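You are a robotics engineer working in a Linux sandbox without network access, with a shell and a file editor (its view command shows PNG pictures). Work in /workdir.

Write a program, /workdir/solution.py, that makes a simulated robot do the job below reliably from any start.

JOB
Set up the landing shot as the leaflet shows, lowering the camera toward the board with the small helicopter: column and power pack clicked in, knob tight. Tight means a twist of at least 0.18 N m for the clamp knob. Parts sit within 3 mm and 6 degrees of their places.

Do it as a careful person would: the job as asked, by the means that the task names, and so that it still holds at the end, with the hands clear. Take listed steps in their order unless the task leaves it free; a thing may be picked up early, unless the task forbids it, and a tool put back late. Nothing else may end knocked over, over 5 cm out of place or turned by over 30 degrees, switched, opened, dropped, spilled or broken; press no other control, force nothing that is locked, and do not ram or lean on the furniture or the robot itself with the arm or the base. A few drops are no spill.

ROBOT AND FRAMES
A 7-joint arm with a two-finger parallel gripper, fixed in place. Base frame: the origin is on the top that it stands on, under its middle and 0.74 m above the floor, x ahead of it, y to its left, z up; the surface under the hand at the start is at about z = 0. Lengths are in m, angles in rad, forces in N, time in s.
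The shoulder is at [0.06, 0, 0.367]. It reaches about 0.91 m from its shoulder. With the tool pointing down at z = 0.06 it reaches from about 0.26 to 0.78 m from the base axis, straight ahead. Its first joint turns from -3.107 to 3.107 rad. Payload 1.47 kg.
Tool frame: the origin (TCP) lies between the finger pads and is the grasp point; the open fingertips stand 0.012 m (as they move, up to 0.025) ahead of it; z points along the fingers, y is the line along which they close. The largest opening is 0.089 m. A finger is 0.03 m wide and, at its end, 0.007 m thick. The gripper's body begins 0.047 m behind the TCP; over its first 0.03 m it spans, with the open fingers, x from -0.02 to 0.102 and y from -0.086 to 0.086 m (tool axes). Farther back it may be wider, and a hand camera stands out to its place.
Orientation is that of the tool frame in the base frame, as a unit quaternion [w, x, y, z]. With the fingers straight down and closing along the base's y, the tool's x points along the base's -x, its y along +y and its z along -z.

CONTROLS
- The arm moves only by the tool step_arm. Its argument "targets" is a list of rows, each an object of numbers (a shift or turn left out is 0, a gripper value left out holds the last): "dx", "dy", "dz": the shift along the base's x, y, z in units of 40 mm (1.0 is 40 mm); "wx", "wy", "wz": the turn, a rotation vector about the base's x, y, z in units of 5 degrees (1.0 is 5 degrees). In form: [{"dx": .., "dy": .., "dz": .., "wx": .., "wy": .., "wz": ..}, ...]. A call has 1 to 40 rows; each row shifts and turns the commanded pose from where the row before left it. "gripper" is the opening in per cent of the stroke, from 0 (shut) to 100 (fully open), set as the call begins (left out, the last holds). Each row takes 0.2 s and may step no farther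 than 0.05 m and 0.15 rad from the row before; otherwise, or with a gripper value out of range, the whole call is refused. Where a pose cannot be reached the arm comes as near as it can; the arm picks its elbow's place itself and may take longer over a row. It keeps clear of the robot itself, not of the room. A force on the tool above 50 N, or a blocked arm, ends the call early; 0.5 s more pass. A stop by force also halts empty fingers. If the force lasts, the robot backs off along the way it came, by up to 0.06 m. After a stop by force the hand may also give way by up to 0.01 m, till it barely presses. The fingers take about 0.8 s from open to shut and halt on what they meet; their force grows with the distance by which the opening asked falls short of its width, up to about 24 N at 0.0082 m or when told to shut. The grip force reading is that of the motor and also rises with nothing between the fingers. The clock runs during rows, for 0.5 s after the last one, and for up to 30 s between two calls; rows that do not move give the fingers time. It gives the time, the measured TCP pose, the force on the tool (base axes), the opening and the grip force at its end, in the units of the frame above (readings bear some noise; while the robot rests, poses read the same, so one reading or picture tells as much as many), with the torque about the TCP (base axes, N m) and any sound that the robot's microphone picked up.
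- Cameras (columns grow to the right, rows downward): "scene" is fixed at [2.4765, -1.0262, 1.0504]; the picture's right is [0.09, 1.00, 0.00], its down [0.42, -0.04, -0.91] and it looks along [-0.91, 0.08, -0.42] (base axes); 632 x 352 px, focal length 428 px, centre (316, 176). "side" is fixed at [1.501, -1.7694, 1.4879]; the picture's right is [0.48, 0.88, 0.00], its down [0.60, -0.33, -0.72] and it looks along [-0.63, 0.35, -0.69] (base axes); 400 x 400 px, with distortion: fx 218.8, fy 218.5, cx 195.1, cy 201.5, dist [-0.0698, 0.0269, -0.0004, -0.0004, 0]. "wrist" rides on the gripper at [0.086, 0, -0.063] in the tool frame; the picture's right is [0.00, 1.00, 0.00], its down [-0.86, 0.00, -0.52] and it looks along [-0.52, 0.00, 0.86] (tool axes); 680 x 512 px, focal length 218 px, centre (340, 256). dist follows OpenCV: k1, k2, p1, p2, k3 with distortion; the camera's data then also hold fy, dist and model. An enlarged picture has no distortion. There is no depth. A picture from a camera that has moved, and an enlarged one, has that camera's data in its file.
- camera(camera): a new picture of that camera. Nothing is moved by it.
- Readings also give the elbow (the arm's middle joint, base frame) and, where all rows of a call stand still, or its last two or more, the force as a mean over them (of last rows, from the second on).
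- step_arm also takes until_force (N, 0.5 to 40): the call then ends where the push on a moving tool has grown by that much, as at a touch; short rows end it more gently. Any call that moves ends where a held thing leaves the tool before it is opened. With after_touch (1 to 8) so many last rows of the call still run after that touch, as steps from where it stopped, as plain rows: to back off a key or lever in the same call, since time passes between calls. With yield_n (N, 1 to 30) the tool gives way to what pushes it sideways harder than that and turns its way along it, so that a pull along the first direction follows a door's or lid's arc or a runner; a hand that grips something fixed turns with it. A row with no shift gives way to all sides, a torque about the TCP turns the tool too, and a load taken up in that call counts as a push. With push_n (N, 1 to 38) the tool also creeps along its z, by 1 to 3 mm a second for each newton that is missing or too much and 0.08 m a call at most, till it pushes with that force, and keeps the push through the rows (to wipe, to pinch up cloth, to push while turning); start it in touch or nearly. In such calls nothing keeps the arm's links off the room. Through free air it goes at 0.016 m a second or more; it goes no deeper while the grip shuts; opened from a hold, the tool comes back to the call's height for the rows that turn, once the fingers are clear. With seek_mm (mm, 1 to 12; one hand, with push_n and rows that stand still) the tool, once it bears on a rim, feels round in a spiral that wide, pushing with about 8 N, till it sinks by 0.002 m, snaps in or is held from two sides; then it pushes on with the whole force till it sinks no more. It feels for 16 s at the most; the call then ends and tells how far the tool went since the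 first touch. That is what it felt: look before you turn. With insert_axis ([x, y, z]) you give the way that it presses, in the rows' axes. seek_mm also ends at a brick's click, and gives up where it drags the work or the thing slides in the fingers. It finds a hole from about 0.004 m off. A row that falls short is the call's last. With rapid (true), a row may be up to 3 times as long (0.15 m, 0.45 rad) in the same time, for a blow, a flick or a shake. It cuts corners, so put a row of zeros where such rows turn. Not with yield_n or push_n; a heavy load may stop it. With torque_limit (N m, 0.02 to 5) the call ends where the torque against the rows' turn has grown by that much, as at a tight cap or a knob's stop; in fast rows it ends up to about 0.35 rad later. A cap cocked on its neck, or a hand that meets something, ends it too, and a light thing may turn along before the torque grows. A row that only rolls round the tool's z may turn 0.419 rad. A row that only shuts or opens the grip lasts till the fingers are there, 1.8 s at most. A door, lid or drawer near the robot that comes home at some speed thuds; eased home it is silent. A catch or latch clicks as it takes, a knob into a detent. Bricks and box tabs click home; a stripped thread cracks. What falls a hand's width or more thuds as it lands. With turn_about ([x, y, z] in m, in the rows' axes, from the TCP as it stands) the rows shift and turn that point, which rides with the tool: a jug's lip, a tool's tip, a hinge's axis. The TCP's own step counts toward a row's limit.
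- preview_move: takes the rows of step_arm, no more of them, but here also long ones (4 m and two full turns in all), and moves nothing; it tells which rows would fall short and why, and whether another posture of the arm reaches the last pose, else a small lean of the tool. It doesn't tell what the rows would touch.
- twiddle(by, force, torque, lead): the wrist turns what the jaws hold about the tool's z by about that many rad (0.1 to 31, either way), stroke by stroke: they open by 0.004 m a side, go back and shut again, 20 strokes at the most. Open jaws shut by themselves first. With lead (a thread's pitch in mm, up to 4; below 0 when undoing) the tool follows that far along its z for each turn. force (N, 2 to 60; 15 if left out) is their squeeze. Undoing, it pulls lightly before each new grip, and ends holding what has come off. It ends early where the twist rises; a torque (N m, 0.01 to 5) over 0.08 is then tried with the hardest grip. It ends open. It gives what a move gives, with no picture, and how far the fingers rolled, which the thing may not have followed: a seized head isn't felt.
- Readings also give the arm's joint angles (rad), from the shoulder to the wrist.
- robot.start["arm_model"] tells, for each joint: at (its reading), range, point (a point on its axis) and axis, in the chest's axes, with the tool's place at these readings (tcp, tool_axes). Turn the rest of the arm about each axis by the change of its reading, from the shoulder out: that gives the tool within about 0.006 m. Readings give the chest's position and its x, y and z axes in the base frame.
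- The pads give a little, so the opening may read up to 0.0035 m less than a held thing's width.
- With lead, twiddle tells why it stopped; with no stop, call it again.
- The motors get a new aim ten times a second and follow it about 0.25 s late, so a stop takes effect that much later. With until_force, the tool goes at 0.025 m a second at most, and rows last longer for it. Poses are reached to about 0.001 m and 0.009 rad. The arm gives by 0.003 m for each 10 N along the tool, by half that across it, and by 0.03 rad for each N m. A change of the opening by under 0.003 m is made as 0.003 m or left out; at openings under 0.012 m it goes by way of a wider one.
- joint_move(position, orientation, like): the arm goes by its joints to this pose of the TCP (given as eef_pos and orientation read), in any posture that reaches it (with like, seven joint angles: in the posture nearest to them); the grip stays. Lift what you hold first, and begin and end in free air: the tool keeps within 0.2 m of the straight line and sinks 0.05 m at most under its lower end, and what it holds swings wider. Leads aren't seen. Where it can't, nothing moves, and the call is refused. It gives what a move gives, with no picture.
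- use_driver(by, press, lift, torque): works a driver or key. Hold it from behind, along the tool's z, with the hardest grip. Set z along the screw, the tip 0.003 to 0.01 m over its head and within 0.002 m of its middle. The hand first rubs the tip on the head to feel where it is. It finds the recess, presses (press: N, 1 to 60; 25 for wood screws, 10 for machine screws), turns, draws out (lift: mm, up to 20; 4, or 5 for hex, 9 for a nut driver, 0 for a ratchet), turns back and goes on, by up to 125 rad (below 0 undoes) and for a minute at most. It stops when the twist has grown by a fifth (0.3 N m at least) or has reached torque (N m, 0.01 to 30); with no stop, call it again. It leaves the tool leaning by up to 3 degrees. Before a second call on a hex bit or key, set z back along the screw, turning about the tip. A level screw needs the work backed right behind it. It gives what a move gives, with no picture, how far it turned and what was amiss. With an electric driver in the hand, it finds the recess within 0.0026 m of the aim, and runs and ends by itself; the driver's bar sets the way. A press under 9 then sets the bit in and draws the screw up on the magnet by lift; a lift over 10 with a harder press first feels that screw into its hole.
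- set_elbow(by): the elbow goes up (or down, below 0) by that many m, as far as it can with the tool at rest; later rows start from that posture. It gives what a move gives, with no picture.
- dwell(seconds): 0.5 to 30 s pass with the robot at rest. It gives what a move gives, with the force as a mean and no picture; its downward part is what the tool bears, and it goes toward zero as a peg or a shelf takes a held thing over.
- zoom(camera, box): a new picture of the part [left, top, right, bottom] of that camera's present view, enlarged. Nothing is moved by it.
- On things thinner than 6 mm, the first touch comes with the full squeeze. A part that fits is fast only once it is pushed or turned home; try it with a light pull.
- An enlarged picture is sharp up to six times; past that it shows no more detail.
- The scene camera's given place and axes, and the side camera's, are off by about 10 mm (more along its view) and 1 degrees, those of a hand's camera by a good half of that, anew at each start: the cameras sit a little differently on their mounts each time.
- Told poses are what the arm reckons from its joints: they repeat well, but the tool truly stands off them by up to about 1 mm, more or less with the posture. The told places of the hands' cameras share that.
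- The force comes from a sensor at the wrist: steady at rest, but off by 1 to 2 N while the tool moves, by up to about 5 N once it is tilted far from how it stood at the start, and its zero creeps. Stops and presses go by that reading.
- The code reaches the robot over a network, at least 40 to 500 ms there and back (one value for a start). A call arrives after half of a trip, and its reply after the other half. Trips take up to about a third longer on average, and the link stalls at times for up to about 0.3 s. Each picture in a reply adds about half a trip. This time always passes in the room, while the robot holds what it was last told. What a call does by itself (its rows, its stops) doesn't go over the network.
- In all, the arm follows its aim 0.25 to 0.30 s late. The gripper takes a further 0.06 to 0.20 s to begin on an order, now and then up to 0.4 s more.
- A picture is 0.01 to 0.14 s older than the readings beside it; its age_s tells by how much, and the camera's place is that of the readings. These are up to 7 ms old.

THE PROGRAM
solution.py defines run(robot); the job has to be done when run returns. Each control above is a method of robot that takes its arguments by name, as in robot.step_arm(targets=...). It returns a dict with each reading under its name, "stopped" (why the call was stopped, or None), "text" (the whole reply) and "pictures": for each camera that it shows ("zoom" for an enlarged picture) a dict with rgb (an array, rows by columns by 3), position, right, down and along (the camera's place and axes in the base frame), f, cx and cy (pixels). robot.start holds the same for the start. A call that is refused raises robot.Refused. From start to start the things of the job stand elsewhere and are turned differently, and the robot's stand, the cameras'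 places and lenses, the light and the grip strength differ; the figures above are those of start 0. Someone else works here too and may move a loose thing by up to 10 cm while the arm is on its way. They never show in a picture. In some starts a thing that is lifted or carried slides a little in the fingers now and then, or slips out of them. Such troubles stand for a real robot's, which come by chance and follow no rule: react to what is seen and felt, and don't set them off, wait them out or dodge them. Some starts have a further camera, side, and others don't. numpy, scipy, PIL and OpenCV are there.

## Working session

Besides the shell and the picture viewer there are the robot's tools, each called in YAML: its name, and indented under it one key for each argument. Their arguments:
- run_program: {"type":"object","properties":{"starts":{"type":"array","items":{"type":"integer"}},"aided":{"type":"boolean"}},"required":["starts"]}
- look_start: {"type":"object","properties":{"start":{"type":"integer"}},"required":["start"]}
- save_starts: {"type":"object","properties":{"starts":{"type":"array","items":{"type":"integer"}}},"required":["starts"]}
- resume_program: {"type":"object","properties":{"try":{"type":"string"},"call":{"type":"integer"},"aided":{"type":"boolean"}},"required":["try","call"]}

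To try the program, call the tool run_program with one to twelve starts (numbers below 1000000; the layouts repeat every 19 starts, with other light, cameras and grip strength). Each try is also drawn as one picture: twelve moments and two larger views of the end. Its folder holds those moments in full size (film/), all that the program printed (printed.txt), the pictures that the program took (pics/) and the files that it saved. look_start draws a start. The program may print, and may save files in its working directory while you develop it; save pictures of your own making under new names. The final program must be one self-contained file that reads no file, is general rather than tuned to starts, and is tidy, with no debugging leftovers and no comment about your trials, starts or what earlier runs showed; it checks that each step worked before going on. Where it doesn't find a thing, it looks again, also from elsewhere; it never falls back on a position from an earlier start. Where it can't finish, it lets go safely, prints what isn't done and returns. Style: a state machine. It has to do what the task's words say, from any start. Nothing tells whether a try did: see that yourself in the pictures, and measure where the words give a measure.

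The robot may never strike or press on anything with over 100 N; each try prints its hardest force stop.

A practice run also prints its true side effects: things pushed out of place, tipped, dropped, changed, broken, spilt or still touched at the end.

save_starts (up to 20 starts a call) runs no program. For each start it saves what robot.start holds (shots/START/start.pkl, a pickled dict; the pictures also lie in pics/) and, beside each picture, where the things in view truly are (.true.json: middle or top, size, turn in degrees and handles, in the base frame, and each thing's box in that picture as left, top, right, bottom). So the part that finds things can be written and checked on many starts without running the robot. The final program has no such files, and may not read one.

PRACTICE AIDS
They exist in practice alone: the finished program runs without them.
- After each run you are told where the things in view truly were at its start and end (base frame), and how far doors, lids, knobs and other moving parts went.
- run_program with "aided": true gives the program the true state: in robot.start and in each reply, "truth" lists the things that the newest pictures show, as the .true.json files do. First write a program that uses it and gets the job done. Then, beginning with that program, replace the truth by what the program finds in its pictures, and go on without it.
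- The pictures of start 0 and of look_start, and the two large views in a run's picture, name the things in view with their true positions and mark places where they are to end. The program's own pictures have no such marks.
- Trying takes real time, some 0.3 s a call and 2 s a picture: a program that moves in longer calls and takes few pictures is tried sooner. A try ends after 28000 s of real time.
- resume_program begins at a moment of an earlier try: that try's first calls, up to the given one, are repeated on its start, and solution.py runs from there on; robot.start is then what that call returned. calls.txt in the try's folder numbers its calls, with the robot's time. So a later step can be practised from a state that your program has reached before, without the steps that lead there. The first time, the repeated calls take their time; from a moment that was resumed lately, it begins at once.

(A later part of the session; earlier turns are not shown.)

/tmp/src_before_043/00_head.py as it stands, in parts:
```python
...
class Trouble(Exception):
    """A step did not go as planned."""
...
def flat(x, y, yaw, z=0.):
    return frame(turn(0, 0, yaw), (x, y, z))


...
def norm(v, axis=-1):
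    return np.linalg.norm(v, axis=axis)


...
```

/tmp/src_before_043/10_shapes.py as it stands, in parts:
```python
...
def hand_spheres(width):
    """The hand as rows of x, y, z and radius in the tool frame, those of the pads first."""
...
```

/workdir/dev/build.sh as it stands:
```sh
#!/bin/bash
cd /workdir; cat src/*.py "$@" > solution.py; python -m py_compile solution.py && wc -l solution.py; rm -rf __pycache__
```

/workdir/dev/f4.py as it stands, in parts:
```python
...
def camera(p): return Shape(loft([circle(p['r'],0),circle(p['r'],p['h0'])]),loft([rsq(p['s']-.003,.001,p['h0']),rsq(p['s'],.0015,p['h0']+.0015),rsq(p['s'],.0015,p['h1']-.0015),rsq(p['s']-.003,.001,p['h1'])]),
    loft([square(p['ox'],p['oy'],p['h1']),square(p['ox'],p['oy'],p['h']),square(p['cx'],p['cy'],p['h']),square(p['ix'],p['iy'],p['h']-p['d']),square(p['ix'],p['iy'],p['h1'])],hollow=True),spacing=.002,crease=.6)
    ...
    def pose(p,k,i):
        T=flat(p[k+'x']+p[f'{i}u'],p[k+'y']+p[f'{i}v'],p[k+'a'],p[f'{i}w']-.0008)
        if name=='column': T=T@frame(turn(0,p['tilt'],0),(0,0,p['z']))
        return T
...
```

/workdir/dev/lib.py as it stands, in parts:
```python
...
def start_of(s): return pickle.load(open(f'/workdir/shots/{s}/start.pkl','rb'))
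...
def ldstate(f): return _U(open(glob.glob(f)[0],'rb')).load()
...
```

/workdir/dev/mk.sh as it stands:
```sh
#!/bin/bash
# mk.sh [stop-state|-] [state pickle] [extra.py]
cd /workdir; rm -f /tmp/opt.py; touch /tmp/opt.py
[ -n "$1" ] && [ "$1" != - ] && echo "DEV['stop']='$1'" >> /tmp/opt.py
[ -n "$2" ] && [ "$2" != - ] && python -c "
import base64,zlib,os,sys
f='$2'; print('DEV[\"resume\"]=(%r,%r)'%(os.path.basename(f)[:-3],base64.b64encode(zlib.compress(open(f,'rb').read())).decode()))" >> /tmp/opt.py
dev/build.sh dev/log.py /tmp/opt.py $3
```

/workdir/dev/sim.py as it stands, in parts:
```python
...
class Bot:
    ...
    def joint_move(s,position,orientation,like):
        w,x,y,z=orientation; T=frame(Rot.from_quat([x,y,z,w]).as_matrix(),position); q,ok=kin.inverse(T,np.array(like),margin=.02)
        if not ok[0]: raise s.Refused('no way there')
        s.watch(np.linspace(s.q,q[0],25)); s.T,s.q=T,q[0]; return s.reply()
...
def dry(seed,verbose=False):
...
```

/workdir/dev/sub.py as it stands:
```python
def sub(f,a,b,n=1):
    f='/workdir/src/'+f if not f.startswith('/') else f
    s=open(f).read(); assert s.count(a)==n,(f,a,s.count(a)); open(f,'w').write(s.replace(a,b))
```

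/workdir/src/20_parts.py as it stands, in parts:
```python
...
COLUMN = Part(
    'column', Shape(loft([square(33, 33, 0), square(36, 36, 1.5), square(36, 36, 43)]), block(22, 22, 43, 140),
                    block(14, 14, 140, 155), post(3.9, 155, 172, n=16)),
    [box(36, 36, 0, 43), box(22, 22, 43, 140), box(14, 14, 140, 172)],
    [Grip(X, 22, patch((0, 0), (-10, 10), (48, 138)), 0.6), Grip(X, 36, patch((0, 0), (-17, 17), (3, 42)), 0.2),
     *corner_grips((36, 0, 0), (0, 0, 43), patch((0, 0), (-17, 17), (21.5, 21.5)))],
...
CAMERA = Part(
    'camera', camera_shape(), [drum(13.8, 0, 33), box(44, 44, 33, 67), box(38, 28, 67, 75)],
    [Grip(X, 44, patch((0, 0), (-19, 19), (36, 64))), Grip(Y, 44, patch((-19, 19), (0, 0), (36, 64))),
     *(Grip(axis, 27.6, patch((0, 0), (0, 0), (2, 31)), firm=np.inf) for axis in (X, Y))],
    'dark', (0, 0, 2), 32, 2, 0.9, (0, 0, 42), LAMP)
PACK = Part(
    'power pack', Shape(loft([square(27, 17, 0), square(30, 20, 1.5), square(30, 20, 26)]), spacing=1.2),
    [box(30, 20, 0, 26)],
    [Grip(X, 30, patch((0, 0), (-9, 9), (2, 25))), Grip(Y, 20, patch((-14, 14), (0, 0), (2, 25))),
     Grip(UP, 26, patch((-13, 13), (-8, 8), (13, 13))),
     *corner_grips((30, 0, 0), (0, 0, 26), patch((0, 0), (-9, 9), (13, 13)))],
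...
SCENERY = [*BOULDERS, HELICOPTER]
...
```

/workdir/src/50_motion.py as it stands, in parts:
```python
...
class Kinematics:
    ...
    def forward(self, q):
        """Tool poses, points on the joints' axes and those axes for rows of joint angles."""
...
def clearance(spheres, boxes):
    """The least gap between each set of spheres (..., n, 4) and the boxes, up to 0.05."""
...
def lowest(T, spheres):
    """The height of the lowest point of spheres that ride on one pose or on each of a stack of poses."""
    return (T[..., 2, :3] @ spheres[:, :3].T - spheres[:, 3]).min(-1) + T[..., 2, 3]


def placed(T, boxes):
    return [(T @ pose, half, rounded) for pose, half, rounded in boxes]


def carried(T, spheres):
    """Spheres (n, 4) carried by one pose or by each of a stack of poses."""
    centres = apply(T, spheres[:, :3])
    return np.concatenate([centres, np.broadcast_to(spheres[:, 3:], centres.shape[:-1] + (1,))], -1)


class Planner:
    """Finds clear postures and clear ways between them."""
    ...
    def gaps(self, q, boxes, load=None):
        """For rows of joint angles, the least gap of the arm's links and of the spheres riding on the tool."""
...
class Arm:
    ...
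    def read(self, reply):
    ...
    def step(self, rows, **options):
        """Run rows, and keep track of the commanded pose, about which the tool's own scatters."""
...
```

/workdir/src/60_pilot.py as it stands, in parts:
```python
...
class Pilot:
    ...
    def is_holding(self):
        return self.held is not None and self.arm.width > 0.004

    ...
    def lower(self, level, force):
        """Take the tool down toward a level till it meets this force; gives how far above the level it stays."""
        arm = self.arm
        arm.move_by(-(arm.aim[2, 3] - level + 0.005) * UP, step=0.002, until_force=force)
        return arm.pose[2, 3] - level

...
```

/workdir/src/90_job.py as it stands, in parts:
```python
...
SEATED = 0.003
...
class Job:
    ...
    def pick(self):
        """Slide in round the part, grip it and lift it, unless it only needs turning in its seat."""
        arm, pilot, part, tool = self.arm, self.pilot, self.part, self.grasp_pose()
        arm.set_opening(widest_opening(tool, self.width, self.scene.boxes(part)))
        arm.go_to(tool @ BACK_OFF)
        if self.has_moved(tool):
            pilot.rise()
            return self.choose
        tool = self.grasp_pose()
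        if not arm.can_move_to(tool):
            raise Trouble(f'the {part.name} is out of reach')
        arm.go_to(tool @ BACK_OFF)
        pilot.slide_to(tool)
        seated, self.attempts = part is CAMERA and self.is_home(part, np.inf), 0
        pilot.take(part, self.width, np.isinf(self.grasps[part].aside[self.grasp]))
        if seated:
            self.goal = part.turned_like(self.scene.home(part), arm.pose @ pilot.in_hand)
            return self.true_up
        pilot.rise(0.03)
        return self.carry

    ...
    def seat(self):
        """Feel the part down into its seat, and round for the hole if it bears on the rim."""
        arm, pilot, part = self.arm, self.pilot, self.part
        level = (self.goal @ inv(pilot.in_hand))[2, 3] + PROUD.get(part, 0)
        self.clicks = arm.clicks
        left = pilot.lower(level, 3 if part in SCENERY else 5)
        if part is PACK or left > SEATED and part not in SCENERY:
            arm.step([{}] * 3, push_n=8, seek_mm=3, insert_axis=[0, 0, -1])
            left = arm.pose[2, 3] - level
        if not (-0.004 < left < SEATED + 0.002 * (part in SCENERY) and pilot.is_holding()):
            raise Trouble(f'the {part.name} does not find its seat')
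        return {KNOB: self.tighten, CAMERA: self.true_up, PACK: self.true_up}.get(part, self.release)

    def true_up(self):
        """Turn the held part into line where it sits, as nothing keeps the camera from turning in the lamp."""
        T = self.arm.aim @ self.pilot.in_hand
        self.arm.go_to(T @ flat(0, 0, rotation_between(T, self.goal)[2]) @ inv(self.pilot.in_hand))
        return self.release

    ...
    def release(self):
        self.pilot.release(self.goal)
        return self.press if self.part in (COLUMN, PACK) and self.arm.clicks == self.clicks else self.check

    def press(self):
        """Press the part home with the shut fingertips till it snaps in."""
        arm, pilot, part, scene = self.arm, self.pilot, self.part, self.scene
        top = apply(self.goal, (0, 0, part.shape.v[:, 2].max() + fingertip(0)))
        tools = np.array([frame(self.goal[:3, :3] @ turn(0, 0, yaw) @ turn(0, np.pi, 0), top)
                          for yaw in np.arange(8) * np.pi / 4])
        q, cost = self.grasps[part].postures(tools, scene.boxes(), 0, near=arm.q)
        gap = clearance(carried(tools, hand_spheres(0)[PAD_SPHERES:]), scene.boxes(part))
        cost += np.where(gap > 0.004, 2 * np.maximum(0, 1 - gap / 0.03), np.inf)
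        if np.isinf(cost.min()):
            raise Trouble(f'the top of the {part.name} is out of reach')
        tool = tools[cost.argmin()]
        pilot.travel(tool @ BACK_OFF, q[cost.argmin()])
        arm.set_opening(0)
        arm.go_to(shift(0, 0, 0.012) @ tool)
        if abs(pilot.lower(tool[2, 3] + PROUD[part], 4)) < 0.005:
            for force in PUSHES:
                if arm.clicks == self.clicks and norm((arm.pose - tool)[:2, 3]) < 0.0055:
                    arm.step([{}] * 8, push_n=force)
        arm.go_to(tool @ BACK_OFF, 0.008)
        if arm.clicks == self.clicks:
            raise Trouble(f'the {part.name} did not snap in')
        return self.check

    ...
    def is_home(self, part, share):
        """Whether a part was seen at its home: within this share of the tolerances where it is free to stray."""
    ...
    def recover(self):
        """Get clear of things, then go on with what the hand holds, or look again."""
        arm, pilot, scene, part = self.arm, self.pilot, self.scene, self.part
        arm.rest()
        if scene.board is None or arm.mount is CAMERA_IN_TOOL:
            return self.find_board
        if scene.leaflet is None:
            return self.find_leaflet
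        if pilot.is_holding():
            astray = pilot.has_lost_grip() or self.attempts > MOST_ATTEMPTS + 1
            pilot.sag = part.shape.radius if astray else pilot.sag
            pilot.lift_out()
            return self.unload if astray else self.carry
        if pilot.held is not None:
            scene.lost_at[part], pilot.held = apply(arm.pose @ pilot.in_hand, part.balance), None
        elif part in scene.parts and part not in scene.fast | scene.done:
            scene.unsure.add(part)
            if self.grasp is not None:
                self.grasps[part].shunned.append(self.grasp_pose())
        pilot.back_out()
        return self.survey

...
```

View /workdir/pics/m.png

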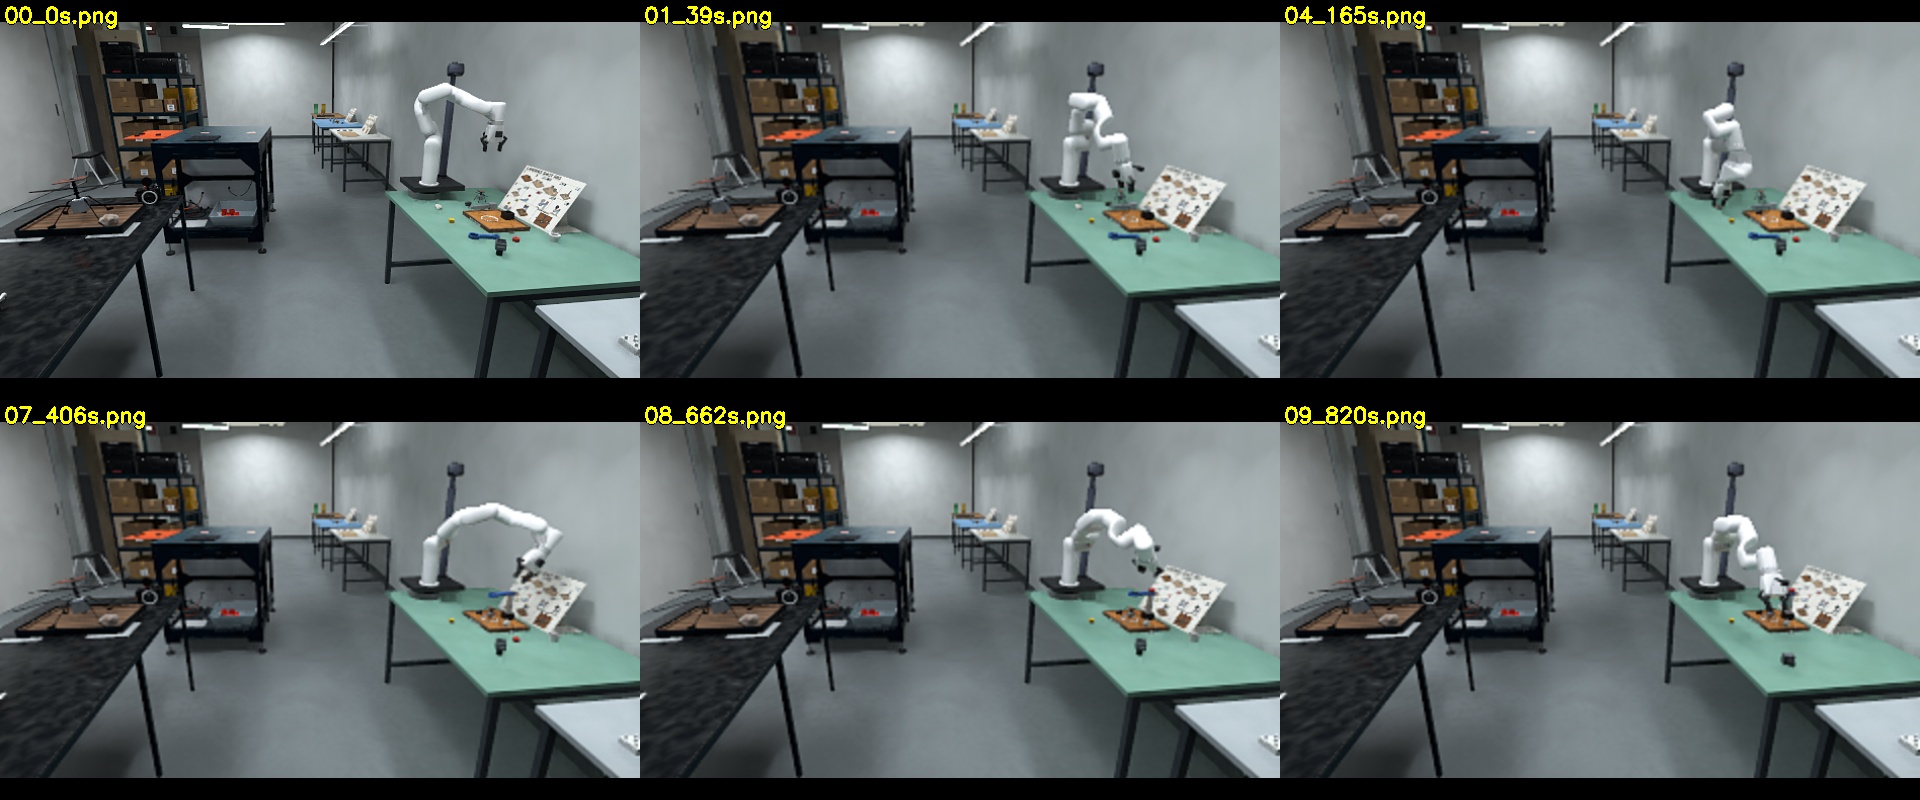

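```bash
cd /workdir; grep -n "" runs/048_start181/calls.txt | sed -n 284,292p | cut -c1-400; python - <<'E'
exec(open('/workdir/dev/lib.py').read())
st=ldstate('runs/048_start181/s*_approach_camera.pk'); print(st.keys() if isinstance(st,dict) else type(st))
sc=st['scene'] if 'scene' in st else None
pl=Planner(start_of(10))
q0=np.array([0.61, 0.6, 0.04, 1.4, -0.49, 1.54, -2.39]); q1=np.array([0.16, 1.15, -0.19, 1.13, -0.92, 0.34, 1.45])
Q=np.linspace(q0,q1,41); T=pl.kin.forward(Q)[0]
cam=placed(flat(.894,-.014,np.radians(-120)),CAMERA.boxes)
hs=hand_spheres(.0664)
for k in range(24,41): print(k,T[k,:3,3].round(3),round(1000*lowest(T[k],hs)),round(1000*clearance(carried(T[k],hs),cam)))
print(T[-1])
E
```

```text
284:284 729.4 s joint_move
285:285 729.8 s camera
286:286 730.5 s zoom
287:287 733.5 s joint_move
288:288 733.9 s camera
289:289 734.6 s zoom
290:290 735.7 s zoom
291:291 736.7 s zoom
292:292 737.7 s zoom
dict_keys(['job', 'scene', 'pilot', 'arm'])
24 [0.785 0.103 0.177] 136 50
25 [0.792 0.097 0.173] 133 50
26 [0.798 0.091 0.169] 129 50
27 [0.804 0.085 0.166] 124 50
28 [0.81  0.079 0.162] 120 50
29 [0.815 0.073 0.158] 116 50
30 [0.82  0.067 0.154] 112 50
31 [0.825 0.061 0.15 ] 109 50
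32 [0.829 0.055 0.146] 106 50
33 [0.833 0.049 0.142] 103 50
34 [0.837 0.044 0.138] 100 50
35 [0.841 0.038 0.134] 98 50
36 [0.844 0.033 0.13 ] 96 50
37 [0.847 0.027 0.126] 94 50
38 [0.85  0.022 0.121] 92 44
39 [0.852 0.017 0.117] 90 38
40 [0.854 0.012 0.112] 88 31
[[ 0.6156 -0.4875  0.6192  0.8541]
 [-0.3459 -0.8731 -0.3435  0.0116]
 [ 0.7081 -0.0027 -0.7061  0.1125]
 [ 0.      0.      0.      1.    ]]
```

```bash
cd /workdir; grep -n "" runs/048_start181/calls.txt | sed -n 279,285p | cut -c1-200; cat > solution.py <<'E'
import numpy as np
def run(robot):
    def show(r,tag):
        t=r.get('truth'); t=t['things'] if isinstance(t,dict) else t or []
        print(tag,[(x['centre'],x['tilt'],x['yaw']) for x in t if x['name']=='descent camera'])
    print(robot.start['eef_pos'],robot.start['joint angles'])
    show(robot.camera(camera='scene'),'before')
E
python - <<'E'
import re
s=open('/workdir/solution.py').read()
exec(open('/workdir/dev/lib.py').read())
pl=Planner(start_of(10))
q0=np.array([0.61, 0.6, 0.04, 1.4, -0.49, 1.54, -2.39]); q1=np.array([0.16, 1.15, -0.19, 1.13, -0.92, 0.34, 1.45])
Q=np.linspace(q0,q1,7)[1:]; T=pl.kin.forward(Q)[0]
for q,t in zip(Q,T):
    x,y,z,w=Rot.from_matrix(t[:3,:3]).as_quat()
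    s+="    r=robot.joint_move(position=%s,orientation=%s,like=%s); show(robot.camera(camera='scene'),str(r['eef_pos']))\n"%(t[:3,3].round(4).tolist(),np.round([w,x,y,z],5).tolist(),q.round(3).tolist())
open('/workdir/solution.py','w').write(s)
E
cat solution.py | tail -3
```

```text
279:279 714.1 s joint_move
280:280 714.5 s zoom
281:281 719.8 s joint_move
282:282 720.2 s zoom
283:283 723.9 s step_arm
284:284 729.4 s joint_move
285:285 729.8 s camera
    r=robot.joint_move(position=[0.802, 0.0866, 0.167],orientation=[0.30137, 0.89557, 0.28858, 0.15442],like=[0.31, 0.967, -0.113, 1.22, -0.777, 0.74, 0.17]); show(robot.camera(camera='scene'),str(r['eef_pos']))
    r=robot.joint_move(position=[0.8347, 0.0475, 0.141],orientation=[0.22436, 0.9313, 0.02195, 0.2861],like=[0.235, 1.058, -0.152, 1.175, -0.848, 0.54, 0.81]); show(robot.camera(camera='scene'),str(r['eef_pos']))
    r=robot.joint_move(position=[0.8541, 0.0116, 0.1125],orientation=[0.09533, 0.8937, -0.23314, 0.3713],like=[0.16, 1.15, -0.19, 1.13, -0.92, 0.34, 1.45]); show(robot.camera(camera='scene'),str(r['eef_pos']))
```

resume_program:
  try: "048_start181"
  call: 283
  aided: true

```text
start 181: the program ran to its end; ended at 740 s after 13 calls; force stops 0; side effects: none; picture: runs/049_start181/film.png
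truly, at the start (base frame, m): black boulder middle [0.239, 0.193, 0.015], turned 4.0 degrees; white boulder middle [0.272, -0.018, 0.015], turned 76.0 degrees; small helicopter middle [0.163, 0.318, 0.035], turned -178.0 degrees; camera bracket middle [0.713, 0.017, 0.009], turned -14.0 degrees; ring lamp middle [0.786, 0.343, 0.017], turned -138.0 degrees; descent camera middle [0.894, -0.014, 0.038], turned -120.0 degrees; column middle [0.308, 0.245, 0.015], turned -94.0 degrees; clamp knob middle [0.768, 0.155, 0.009], turned -5.0 degrees; power pack middle [0.493, -0.044, 0.01], turned -18.0 degrees; camera rig leaflet middle [0.503, 0.464, 0.133], turned 2.0 degrees
truly, at the end (base frame, m): black boulder middle [0.433, 0.151, 0.033], turned -1.0 degrees; white boulder middle [0.608, 0.205, 0.033], turned 0.0 degrees; small helicopter middle [0.52, 0.164, 0.053], turned -180.0 degrees; camera bracket middle [0.52, 0.211, 0.167], turned 0.0 degrees; ring lamp middle [0.52, 0.165, 0.171], turned -26.0 degrees; descent camera middle [0.987, -0.031, 0.022], turned -104.0 degrees; column middle [0.52, 0.27, 0.104], turned 180.0 degrees
[0.5597, 0.2315, 0.2746] [0.621, 0.599, 0.021, 1.4, -0.482, 1.538, -2.386]
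before [([0.894, -0.014, 0.038], 0, -120.0)]
[0.633, 0.203, 0.2434] [([0.894, -0.014, 0.038], 0, -120.0)]
[0.7002, 0.1669, 0.2168] [([0.894, -0.014, 0.038], 0, -120.0)]
[0.7573, 0.127, 0.1915] [([0.894, -0.014, 0.038], 0, -120.0)]
[0.8018, 0.0865, 0.1667] [([0.894, -0.014, 0.038], 0, -120.0)]
[0.8349, 0.0476, 0.1405] [([0.894, -0.014, 0.038], 0, -120.0)]
[0.854, 0.0115, 0.1128] [([0.987, -0.031, 0.022], 90, -104.0)]
```

```bash
cd /workdir; sed -n 150,320p src/50_motion.py; sed -n '/^== seat_power-pack t 770/,/^== choose/p' runs/048_start172/trace.txt | cut -c1-250 | head -30
```

```text
                gap = self.gaps(new, boxes)
                cost[live] = np.maximum(cost[live], self.kin.strain(new) + np.maximum(0, 1 - gap / 0.04))
                q[live] = new
                live = live[good & (gap > 0.005)]
        if near is not None:
            cost += 0.04 * np.abs(q - near).sum(1)
        cost = np.where(np.isin(np.arange(n * m), live), cost, np.inf).reshape(n, m)
        best = cost.argmin(1)
        return q.reshape(n, m, 7)[np.arange(n), best], cost.min(1)

    def route(self, start, goal, boxes, load, floor, low):
        """Joint waypoints from start to goal that keep the load above a floor (and if it can be, low),
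        and everything well clear."""
        for headroom, margin in [(0.045, 0.03), (0.1, 0.03), (1, 0.035), (1, 0.022), (1, 0.012)][0 if low else 2:]:
            way = self.search(start, goal, boxes, load, floor, headroom, margin)
            if way is not None:
                return way
        raise Trouble('no clear way for the arm')

    def search(self, start, goal, boxes, load, floor, headroom, margin):
        """Grow trees from both ends till they meet, clear by a margin that narrows only close to the ends."""
        ends = np.array([start, goal])
        room = np.minimum(self.gaps(ends, boxes, load) - 0.003, margin)
        heights = lowest(self.kin.forward(ends)[0], load)
        floor, ceiling = min(floor, *heights) - 0.01, max(heights) + headroom
        weights = np.array([1, 1, 0.7, 0.7, 0.4, 0.4, 0.2])

        def clear_share(a, b):
            q = np.linspace(a, b, int(norm((b - a) * weights) / 0.025) + 2)
            away = norm((q[:, None] - ends) * weights)
            height = lowest(self.kin.forward(q)[0], load)
            clear = self.gaps(q, boxes, load) > np.minimum((room + 0.06 * away).min(1), margin)
            clear &= (floor < height) & (height < ceiling)
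            return 1 if clear.all() else (clear.argmin() - 1) / len(q)

        if clear_share(start, goal) == 1:
            return [goal]
        trees = [[(start, None)], [(goal, None)]]
        first = [(q, height + rise) for rise in (0.035, 0.08, 0.16, 0.26) for q, height in zip(ends, heights)]
        for attempt in range(400):
            if first:
                q, height = first.pop(0)
            else:
                q = start + self.random.uniform(-0.1, 1.1) * (goal - start)
                q += self.random.normal(size=7) * min(0.1 + 0.01 * attempt, 0.8)
                height = self.random.uniform(floor + 0.01, min(ceiling, max(heights) + 0.25))
            T = self.kin.forward(q)[0][0]
            aim, links = self.kin.inverse(shift(0, 0, height - lowest(T, load)) @ T, q)[0][0], []
            for tree in trees:
                nearest = sorted(tree, key=lambda node: norm((node[0] - aim) * weights))[:2]
                share, parent = max(((clear_share(node[0], aim), node) for node in nearest), key=lambda way: way[0])
                if share == 1:
                    tree.append((aim, parent))
                    links.append(parent)
                elif share > 0.1 and attempt > 30:
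                    tree.append((parent[0] + 0.7 * share * (aim - parent[0]), parent))
            if len(links) == 2:
                way = self.ancestry(links[0])[::-1] + [aim] + self.ancestry(links[1])
                short = [0]
                while short[-1] < len(way) - 1:
                    here = short[-1]
                    ahead = range(len(way) - 1, here + 1, -1)
                    short.append(next((k for k in ahead if clear_share(way[here], way[k]) == 1), here + 1))
                return [way[k] for k in short[1:]]
        return None

    @staticmethod
    def ancestry(node):
        return [node[0]] + (Planner.ancestry(node[1]) if node[1] is not None else [])


# --------------------------------------------------------------- the robot
ROW_KEYS, ROW_UNITS = ('dx', 'dy', 'dz', 'wx', 'wy', 'wz'), np.repeat([0.04, np.radians(5)], 3)


class Arm:
    """The robot's controls in terms of poses, and its latest readings."""

    def __init__(self, robot):
        self.robot, self.mount, self.tone, self.clicks = robot, CAMERA_IN_TOOL, None, 0
        self.focal = None
        self.read(robot.start)

    def read(self, reply):
        w, x, y, z = reply['orientation']
        self.pose = frame(Rot.from_quat([x, y, z, w]).as_matrix(), reply['eef_pos'])
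        self.q, self.width = np.array(reply['joint angles']), reply['width']
        self.force = np.array(reply.get('mean force', reply['contact_force']))
        self.stopped = reply['stopped']
        self.clicks += 'snap' in str(reply.get('heard'))
        self.aim = self.pose

    def call(self, control, **arguments):
        try:
            return getattr(self.robot, control)(**arguments)
        except self.robot.Refused as refusal:
            raise Refusal(str(refusal))

    @staticmethod
    def rows(move, spin, step):
        count = int(max(1, np.ceil(norm(move) / step), np.ceil(norm(spin) / 0.1)))
        return [dict(zip(ROW_KEYS, (np.r_[move, spin] / ROW_UNITS / count).tolist()))] * count

    def step(self, rows, **options):
        """Run rows, and keep track of the commanded pose, about which the tool's own scatters."""
        for first in range(0, len(rows), 40):
            aim, some = self.aim, rows[first:first + 40]
            self.read(self.call('step_arm', targets=some, **options))
            if self.stopped:
                return False
            total = np.array([sum(row.get(key, 0) for row in some) for key in ROW_KEYS]) * ROW_UNITS
            aim = frame(turn(*total[3:]) @ aim[:3, :3], aim[:3, 3] + total[:3])
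            miss = np.r_[self.pose[:3, 3] - aim[:3, 3], rotation_between(aim, self.pose)]
            if norm(miss[:3]) < 0.005 and 'push_n' not in options:
                miss *= 0.25 * total.any()
                self.aim = frame(turn(*miss[3:]) @ aim[:3, :3], aim[:3, 3] + miss[:3])
        return True

    def move_by(self, move, spin=(0, 0, 0), step=0.02, **options):
        """A straight move; tells whether it ran to its end."""
        return self.step(self.rows(move, spin, step), **options)

    def move_to(self, T, step=0.02, **options):
        return self.move_by(T[:3, 3] - self.aim[:3, 3], rotation_between(self.aim, T), step, **options)

    def go_to(self, T, step=0.02, **options):
        """A straight move through what should be free air."""
        if not self.move_to(T, step, **options):
            raise Trouble(f'the arm was stopped: {self.stopped}')

    def can_move_to(self, T):
        rows = self.rows(T[:3, 3] - self.pose[:3, 3], rotation_between(self.pose, T), 0.02)
        return 'fall short' not in self.call('preview_move', targets=rows[:40])['text']

    def swing_to(self, T, q):
        x, y, z, w = Rot.from_matrix(T[:3, :3]).as_quat().tolist()
        self.read(self.call('joint_move', position=T[:3, 3].tolist(), orientation=[w, x, y, z], like=q.tolist()))
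        if self.stopped:
            raise Trouble(f'the arm was stopped: {self.stopped}')
        self.aim = T

    def set_opening(self, width):
        if width == 0 or abs(width - self.width) > 0.002:
            self.step([{}], gripper=float(np.clip(100 * width / STROKE, 0, 100)))

    def rest(self):
        """Stand still for a moment; gives the mean force."""
        self.step([{}] * 3)
        return self.force

    def look(self, points=None, border=0.008):
        """A picture of the hand camera; with points, enlarged to them and a border round them."""
        if points is not None:
            local = apply(inv(self.pose @ self.mount), points)
            depth = np.maximum(local[:, 2:], 0.02)
            uv = self.focal * local[:, :2] / depth + (340, 256)
            low, high = (uv - self.focal * border / depth).min(0), (uv + self.focal * border / depth).max(0)
            half = max(57, *((high - low) / 2 * (1, 4 / 3))) * np.array([1, 0.753])
            if half[0] < 310:
                middle = np.clip((low + high) / 2, half, (680, 512) - half)
                reply = self.call('zoom', camera='wrist', box=np.r_[middle - half, middle + half].astype(int).tolist())
                return View(reply['pictures']['zoom'], self.pose, self.mount, self.width, self.tone)
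        view = View(self.call('camera', camera='wrist')['pictures']['wrist'], self.pose, self.mount, self.width)
        self.focal, self.tone = view.f, view.tone
        return view
== seat_power-pack t 770.5 call 327 cpu 128
   #328 step_arm 9 [  0.    0.  -17.9] {'until_force': 5} -> [245.5 431.8 258.2] F [-0.9  0.1  2.3] T [-10.  70. -90.] w 30.0 stopped in row 9: touch
  left 1.4
   #329 step_arm 3 [0 0 0] {'push_n': 8, 'seek_mm': 3, 'insert_axis': [0, 0, -1]} -> [246.1 432.9 252.3] F [-0.9 -0.9  8. ] T [ 10. 100. -90.] w 30.0 the tool went since the first touch: [0.0007, 0.0008, -0.0057] | heard: snap | stopped in row 3: it 
  TROUBLE the power pack does not find its seat
== recover_power-pack t 784.0 call 329 cpu 128
   #330 step_arm 3 [0 0 0]  -> [246.2 433.  252.4] F [-1.1 -0.4  1.1] T [-20. 100. -90.] w 30.0 
   #331 step_arm 2 [ 0.  0. 12.]  -> [246.  432.8 264. ] F [-0.7  0.4 -0.9] T [  0. 130. -90.] w 30.0 
   #332 step_arm 2 [ 0.  0. 12.]  -> [246.1 432.8 276.4] F [-0.8  0.3 -0.6] T [  0. 160. -80.] w 30.0 
== carry_power-pack t 787.8 call 332 cpu 128
  held v110_carry_power-pack sup 0.79 0.9 21 change [-2.2 -0.3  1.9] [-0.2  2.   0.1] err [-4.8  0.5  1.7] -179.8
   #334 swing [249.5 432.  289.5] [1.05, 0.5, 0.72, 2.21, -1.59, 1.9, 2.62] off 0.0
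== align_power-pack t 789.9 call 334 cpu 128
  held v111_align_power-pack sup 0.9 0.9 2 change [0.  0.2 0.1] [ 0.  -0.2  0.1] err [-4.1  0.6  1.2] -179.6
  seat v111_align_power-pack sup 0.16 
   #336 step_arm 3 [  0.   -0.2 -22. ] {'until_force': 10} -> [249.  432.5 282.5] F [-0.7  1.   0.8] T [ 80. 120. -70.] w 30.0 stopped in row 3: touch
  TROUBLE the arm was stopped: stopped in row 3: the force on the tool changed by as much as was asked; the commanded pose now lies on the row's line, as far along as the tool got
== recover_power-pack t 792.1 call 336 cpu 129
   #337 step_arm 3 [0 0 0]  -> [248.9 432.4 282.6] F [-0.8  0.8  0.8] T [ 70. 110. -40.] w 30.0 
   #338 step_arm 2 [ 0.  0. 12.]  -> [248.9 431.5 294.5] F [-0.8  0.5 -0.9] T [  0. 120. -90.] w 30.0 
== carry_power-pack t 794.7 call 338 cpu 129
  held v112_carry_power-pack sup 0.89 0.89 2 change [ 0.4 -0.2 -0.2] [-0.  -0.3 -0. ] err [-4.4 -0.1  0.9] -179.6
   #340 swing [249.  431.8 289.8] [1.05, 0.49, 0.72, 2.22, -1.58, 1.89, 2.62] off 0.0
== align_power-pack t 796.3 call 340 cpu 129
  held v113_align_power-pack sup 0.89 0.9 2 change [-0.  0.  0.] [-0. -0.  0.] err [-4.5  0.2  1.1] -179.5
  seat v113_align_power-pack sup 0.2 
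   #342 step_arm 3 [  0.  -0. -22.] {'until_force': 10} -> [248.7 432.5 282.7] F [-1.7 -0.1  0.9] T [ -50.  120. -110.] w 30.0 stopped in row 3: touch
  TROUBLE the arm was stopped: stopped in row 3: the force on the tool changed by as much as was asked; the commanded pose now lies on the row's line, as far along as the tool got
== recover_power-pack t 798.6 call 342 cpu 129
   #343 step_arm 3 [0 0 0]  -> [249.  432.3 282.9] F [-1.2  0.3  1.2] T [   0.  130. -120.] w 30.0 
```

```bash
cd /workdir; python - <<'E'
import glob,re,collections,numpy as np
D=collections.defaultdict(list)
for f in glob.glob('runs/0[34]*_start*/trace.txt'):
    L=open(f).read().split('\n')
    for i,l in enumerate(L):
        m=re.match(r'== seat_(\S+)',l)
        if m and i+2<len(L) and L[i+2].startswith('  left'): D[m.group(1)].append((float(L[i+2].split()[1]),'touch' in L[i+1] or 'stopped' in L[i+1]))
for k,v in D.items():
    a=np.array([x for x,_ in v]); print(k,len(a),np.sort(a)[:5],np.percentile(a,[10,50,90]).round(1),np.sort(a)[-8:], 'no touch',[x for x,t in v if not t])
E
```

```text
black-boulder 100 [-0.2 -0.2 -0.1 -0.1 -0.1] [-0.   0.3  0.8] [ 0.9  0.9  1.   1.1  1.3  1.4  3.3 11.7] no touch []
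white-boulder 116 [-0.3 -0.3 -0.3 -0.2 -0.2] [0.  0.6 2.4] [4.3 4.4 4.4 4.5 5.5 5.7 9.7 9.9] no touch []
helicopter 92 [-0.1  0.   0.1  0.2  0.2] [0.4 0.7 1.1] [1.1 1.2 1.2 1.2 1.4 1.6 1.7 2.9] no touch []
column 92 [0.  0.6 0.6 0.7 0.7] [ 1.   9.2 36.5] [36.5 36.6 36.7 36.7 36.8 36.9 37.6 39.9] no touch []
bracket 84 [-0.6 -0.5 -0.5 -0.5 -0.4] [-0.2  0.3 12.3] [12.3 12.4 12.5 12.5 12.7 12.7 13.  17.1] no touch []
knob 99 [-5.3 -5.1 -4.8 -4.7 -4.2] [-1.   0.   4.4] [4.4 4.5 4.5 4.5 4.8 4.9 5.  5.5] no touch [-5.1, -5.3, -4.2, -4.8, -4.7]
lamp 79 [-1.  -0.8 -0.7 -0.5 -0.5] [-0.3  0.   0.6] [ 0.7  0.8  0.9  1.   1.2 15.9 17.5 17.7] no touch []
camera 76 [-6.4 -6.3 -6.  -5.5 -0.7] [-0.5  0.7  1.2] [ 1.2  1.3  1.5  2.9 26.8 27.8 28.6 29.8] no touch [-6.4, -6.3, -6.0, -5.5]
power-pack 73 [-2.3  0.7  1.   1.   1.1] [1.3 2.1 3.2] [3.2 3.3 3.5 3.6 3.8 3.8 3.8 3.9] no touch []
```

```bash
cd /workdir; cat dev/sub.py; python - <<'E'
exec(open('/workdir/dev/sub.py').read())
sub('90_job.py','''        self.clicks = arm.clicks
        left = pilot.lower(level, 3 if part in SCENERY else 5)
        if part is PACK or left > SEATED and part not in SCENERY:
            arm.step([{}] * 3, push_n=8, seek_mm=3, insert_axis=[0, 0, -1])
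            left = arm.pose[2, 3] - level
        if not (-0.004 < left < SEATED + 0.002 * (part in SCENERY) and pilot.is_holding()):
            raise Trouble(f'the {part.name} does not find its seat')
''','''        left = pilot.lower(level, 3 if part in SCENERY else 5)
        touched = left > -0.004
        if touched and not self.has_snapped() and (part is PACK or left > SEATED and part not in SCENERY):
            arm.step([{}] * 3, push_n=8, seek_mm=3, insert_axis=[0, 0, -1])
            left = arm.pose[2, 3] - level
        if not (self.has_snapped() or touched and left < SEATED + 0.002 * (part in SCENERY) and pilot.is_holding()):
            raise Trouble(f'the {part.name} does not find its seat')
''')
sub('90_job.py','''    def true_up(self):''','''    def has_snapped(self):
        """Whether the part has been heard to click in since it was taken."""
        return self.part in (COLUMN, PACK) and self.arm.clicks > self.clicks

    def true_up(self):''')
sub('90_job.py','''        seated, self.attempts = part is CAMERA and self.is_home(part, np.inf), 0
''','''        seated, self.attempts, self.clicks = part is CAMERA and self.is_home(part, np.inf), 0, arm.clicks
''')
sub('90_job.py','''self.part in (COLUMN, PACK) and self.arm.clicks == self.clicks else self.check''','''self.part in (COLUMN, PACK) and not self.has_snapped() else self.check''')
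sub('90_job.py','''if arm.clicks == self.clicks and norm(''','''if not self.has_snapped() and norm(''')
sub('90_job.py','''        if arm.clicks == self.clicks:
            raise''','''        if not self.has_snapped():
            raise''')
sub('90_job.py','''        if pilot.is_holding():
            astray =''','''        if pilot.held is not None and self.has_snapped():
            return self.release
        if pilot.is_holding():
            astray =''')
E
grep -n "clicks" src/*.py; sed -n '/^== press_column/,/^== check/p' runs/048_start178/trace.txt | cut -c1-250
```

```text
def sub(f,a,b,n=1):
    f='/workdir/src/'+f if not f.startswith('/') else f
    s=open(f).read(); assert s.count(a)==n,(f,a,s.count(a)); open(f,'w').write(s.replace(a,b))
src/50_motion.py:229:        self.robot, self.mount, self.tone, self.clicks = robot, CAMERA_IN_TOOL, None, 0
src/50_motion.py:239:        self.clicks += 'snap' in str(reply.get('heard'))
src/90_job.py:23:        self.tries, self.attempts, self.troubles, self.clicks = collections.Counter(), 0, 0, 0
src/90_job.py:183:        seated, self.attempts, self.clicks = part is CAMERA and self.is_home(part, np.inf), 0, arm.clicks
src/90_job.py:273:        return self.part in (COLUMN, PACK) and self.arm.clicks > self.clicks
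== press_column t 265.4 call 166 cpu 63
   #167 swing [ 82.2 411.4 143.7] [0.94, 0.42, 0.47, 2.11, 0.09, 1.02, -0.83] off 0.02
   #168 swing [466.9 370.7 268.1] [0.71, 0.32, 0.04, 1.8, -0.01, 1.02, -0.83] off 0.04
   #169 step_arm 1 [0 0 0] {'gripper': 0.0} -> [469.2 370.  269. ] F [-0.1  0.1 -0. ] T [-20. -60.   0.] w 0.0 
   #170 step_arm 3 [  0.   0. -43.]  -> [468.9 369.6 226.1] F [-0.2  0.2  0.1] T [-20. -40.  10.] w 0.0 
   #171 step_arm 9 [  0.   0. -16.] {'until_force': 4} -> [469.1 369.9 215.1] F [-0.2  0.   0.7] T [-20. -10.   0.] w 0.0 stopped in row 9: touch
  left 0.1
   #172 step_arm 8 [0 0 0] {'push_n': 8} -> [470.2 371.  214.8] F [-0.7 -0.5  7.2] T [-40. -30.   0.] w 0.0 
   #173 step_arm 8 [0 0 0] {'push_n': 11} -> [470.3 371.2 214.8] F [-1.9 -1.4 10.7] T [-60.  10. -10.] w 0.0 
   #174 step_arm 8 [0 0 0] {'push_n': 14} -> [470.5 371.3 214.7] F [-3.2 -2.6 13.6] T [-90.  30.   0.] w 0.0 
   #175 step_arm 8 [0 0 0] {'push_n': 17} -> [470.6 371.4 214.6] F [-4.5 -3.8 16.5] T [-120.   40.  -10.] w 0.0 
   #176 step_arm 8 [0 0 0] {'push_n': 20} -> [470.7 371.7 214.6] F [-6.1 -5.2 20. ] T [-170.   80.  -10.] w 0.0 
   #177 step_arm 8 [0 0 0] {'push_n': 23} -> [471.  371.6 213.9] F [-5.6 -5.  21.3] T [-60. -40. -10.] w 0.0 heard: snap | stopped in row 2: the force on the tool passed its limit at 50 N (the readings are from after the stop); the commanded pose is 
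   #178 step_arm 7 [-2.3 -2.  55.1]  -> [468.9 370.1 269.8] F [-0.2  0.2 -0.2] T [-30. -30.   0.] w 0.0 
== check_column t 290.2 call 178 cpu 63
```

```bash
cd /workdir; export OMP_NUM_THREADS=1 OPENBLAS_NUM_THREADS=1; cat > /tmp/d2.py <<'E'
import sys; sys.argv=['x']
exec(open('/workdir/dev/sim.py').read())
_route=Planner.route
def route(s,start,goal,boxes,load,floor,low):
    t=time.time()
    try: return _route(s,start,goal,boxes,load,floor,low)
    except Trouble:
        ends=np.array([start,goal]); print('NOWAY',ends.round(2),s.gaps(ends,boxes,load),s.gaps(ends,boxes),lowest(s.kin.forward(ends)[0],load),floor,low,time.time()-t)
        T=s.kin.forward(ends)[0]; print(T[1], [ (i,round(float(clearance(carried(T[1],load),[b])),3)) for i,b in enumerate(boxes) if clearance(carried(T[1],load),[b])<.03])
        pickle.dump((start,goal,boxes,load,floor,low),open('/tmp/noway.pk','wb')); os._exit(0)
Planner.route=route
print(dry(30))
E
timeout 500 python -u /tmp/d2.py
```

```text
NOWAY [[-0.27 -0.14 -0.05  2.45 -0.84  0.81  0.27]
 [-1.54 -0.07  0.09  2.91  0.79  0.38  0.95]] [0.05   0.0093] [0.05   0.0093] [0.2377 0.085 ] 0.085 False 22.016472578048706
[[-0.9658  0.0136  0.2588  0.1063]
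 [ 0.0131  0.9999 -0.0035 -0.2691]
 [-0.2589 -0.     -0.9659  0.1102]
 [ 0.      0.      0.      1.    ]] [(12, 0.011), (13, 0.016), (14, 0.015)]
```

```bash
cd /workdir; dev/mk.sh
```

```text
2174 solution.py
```

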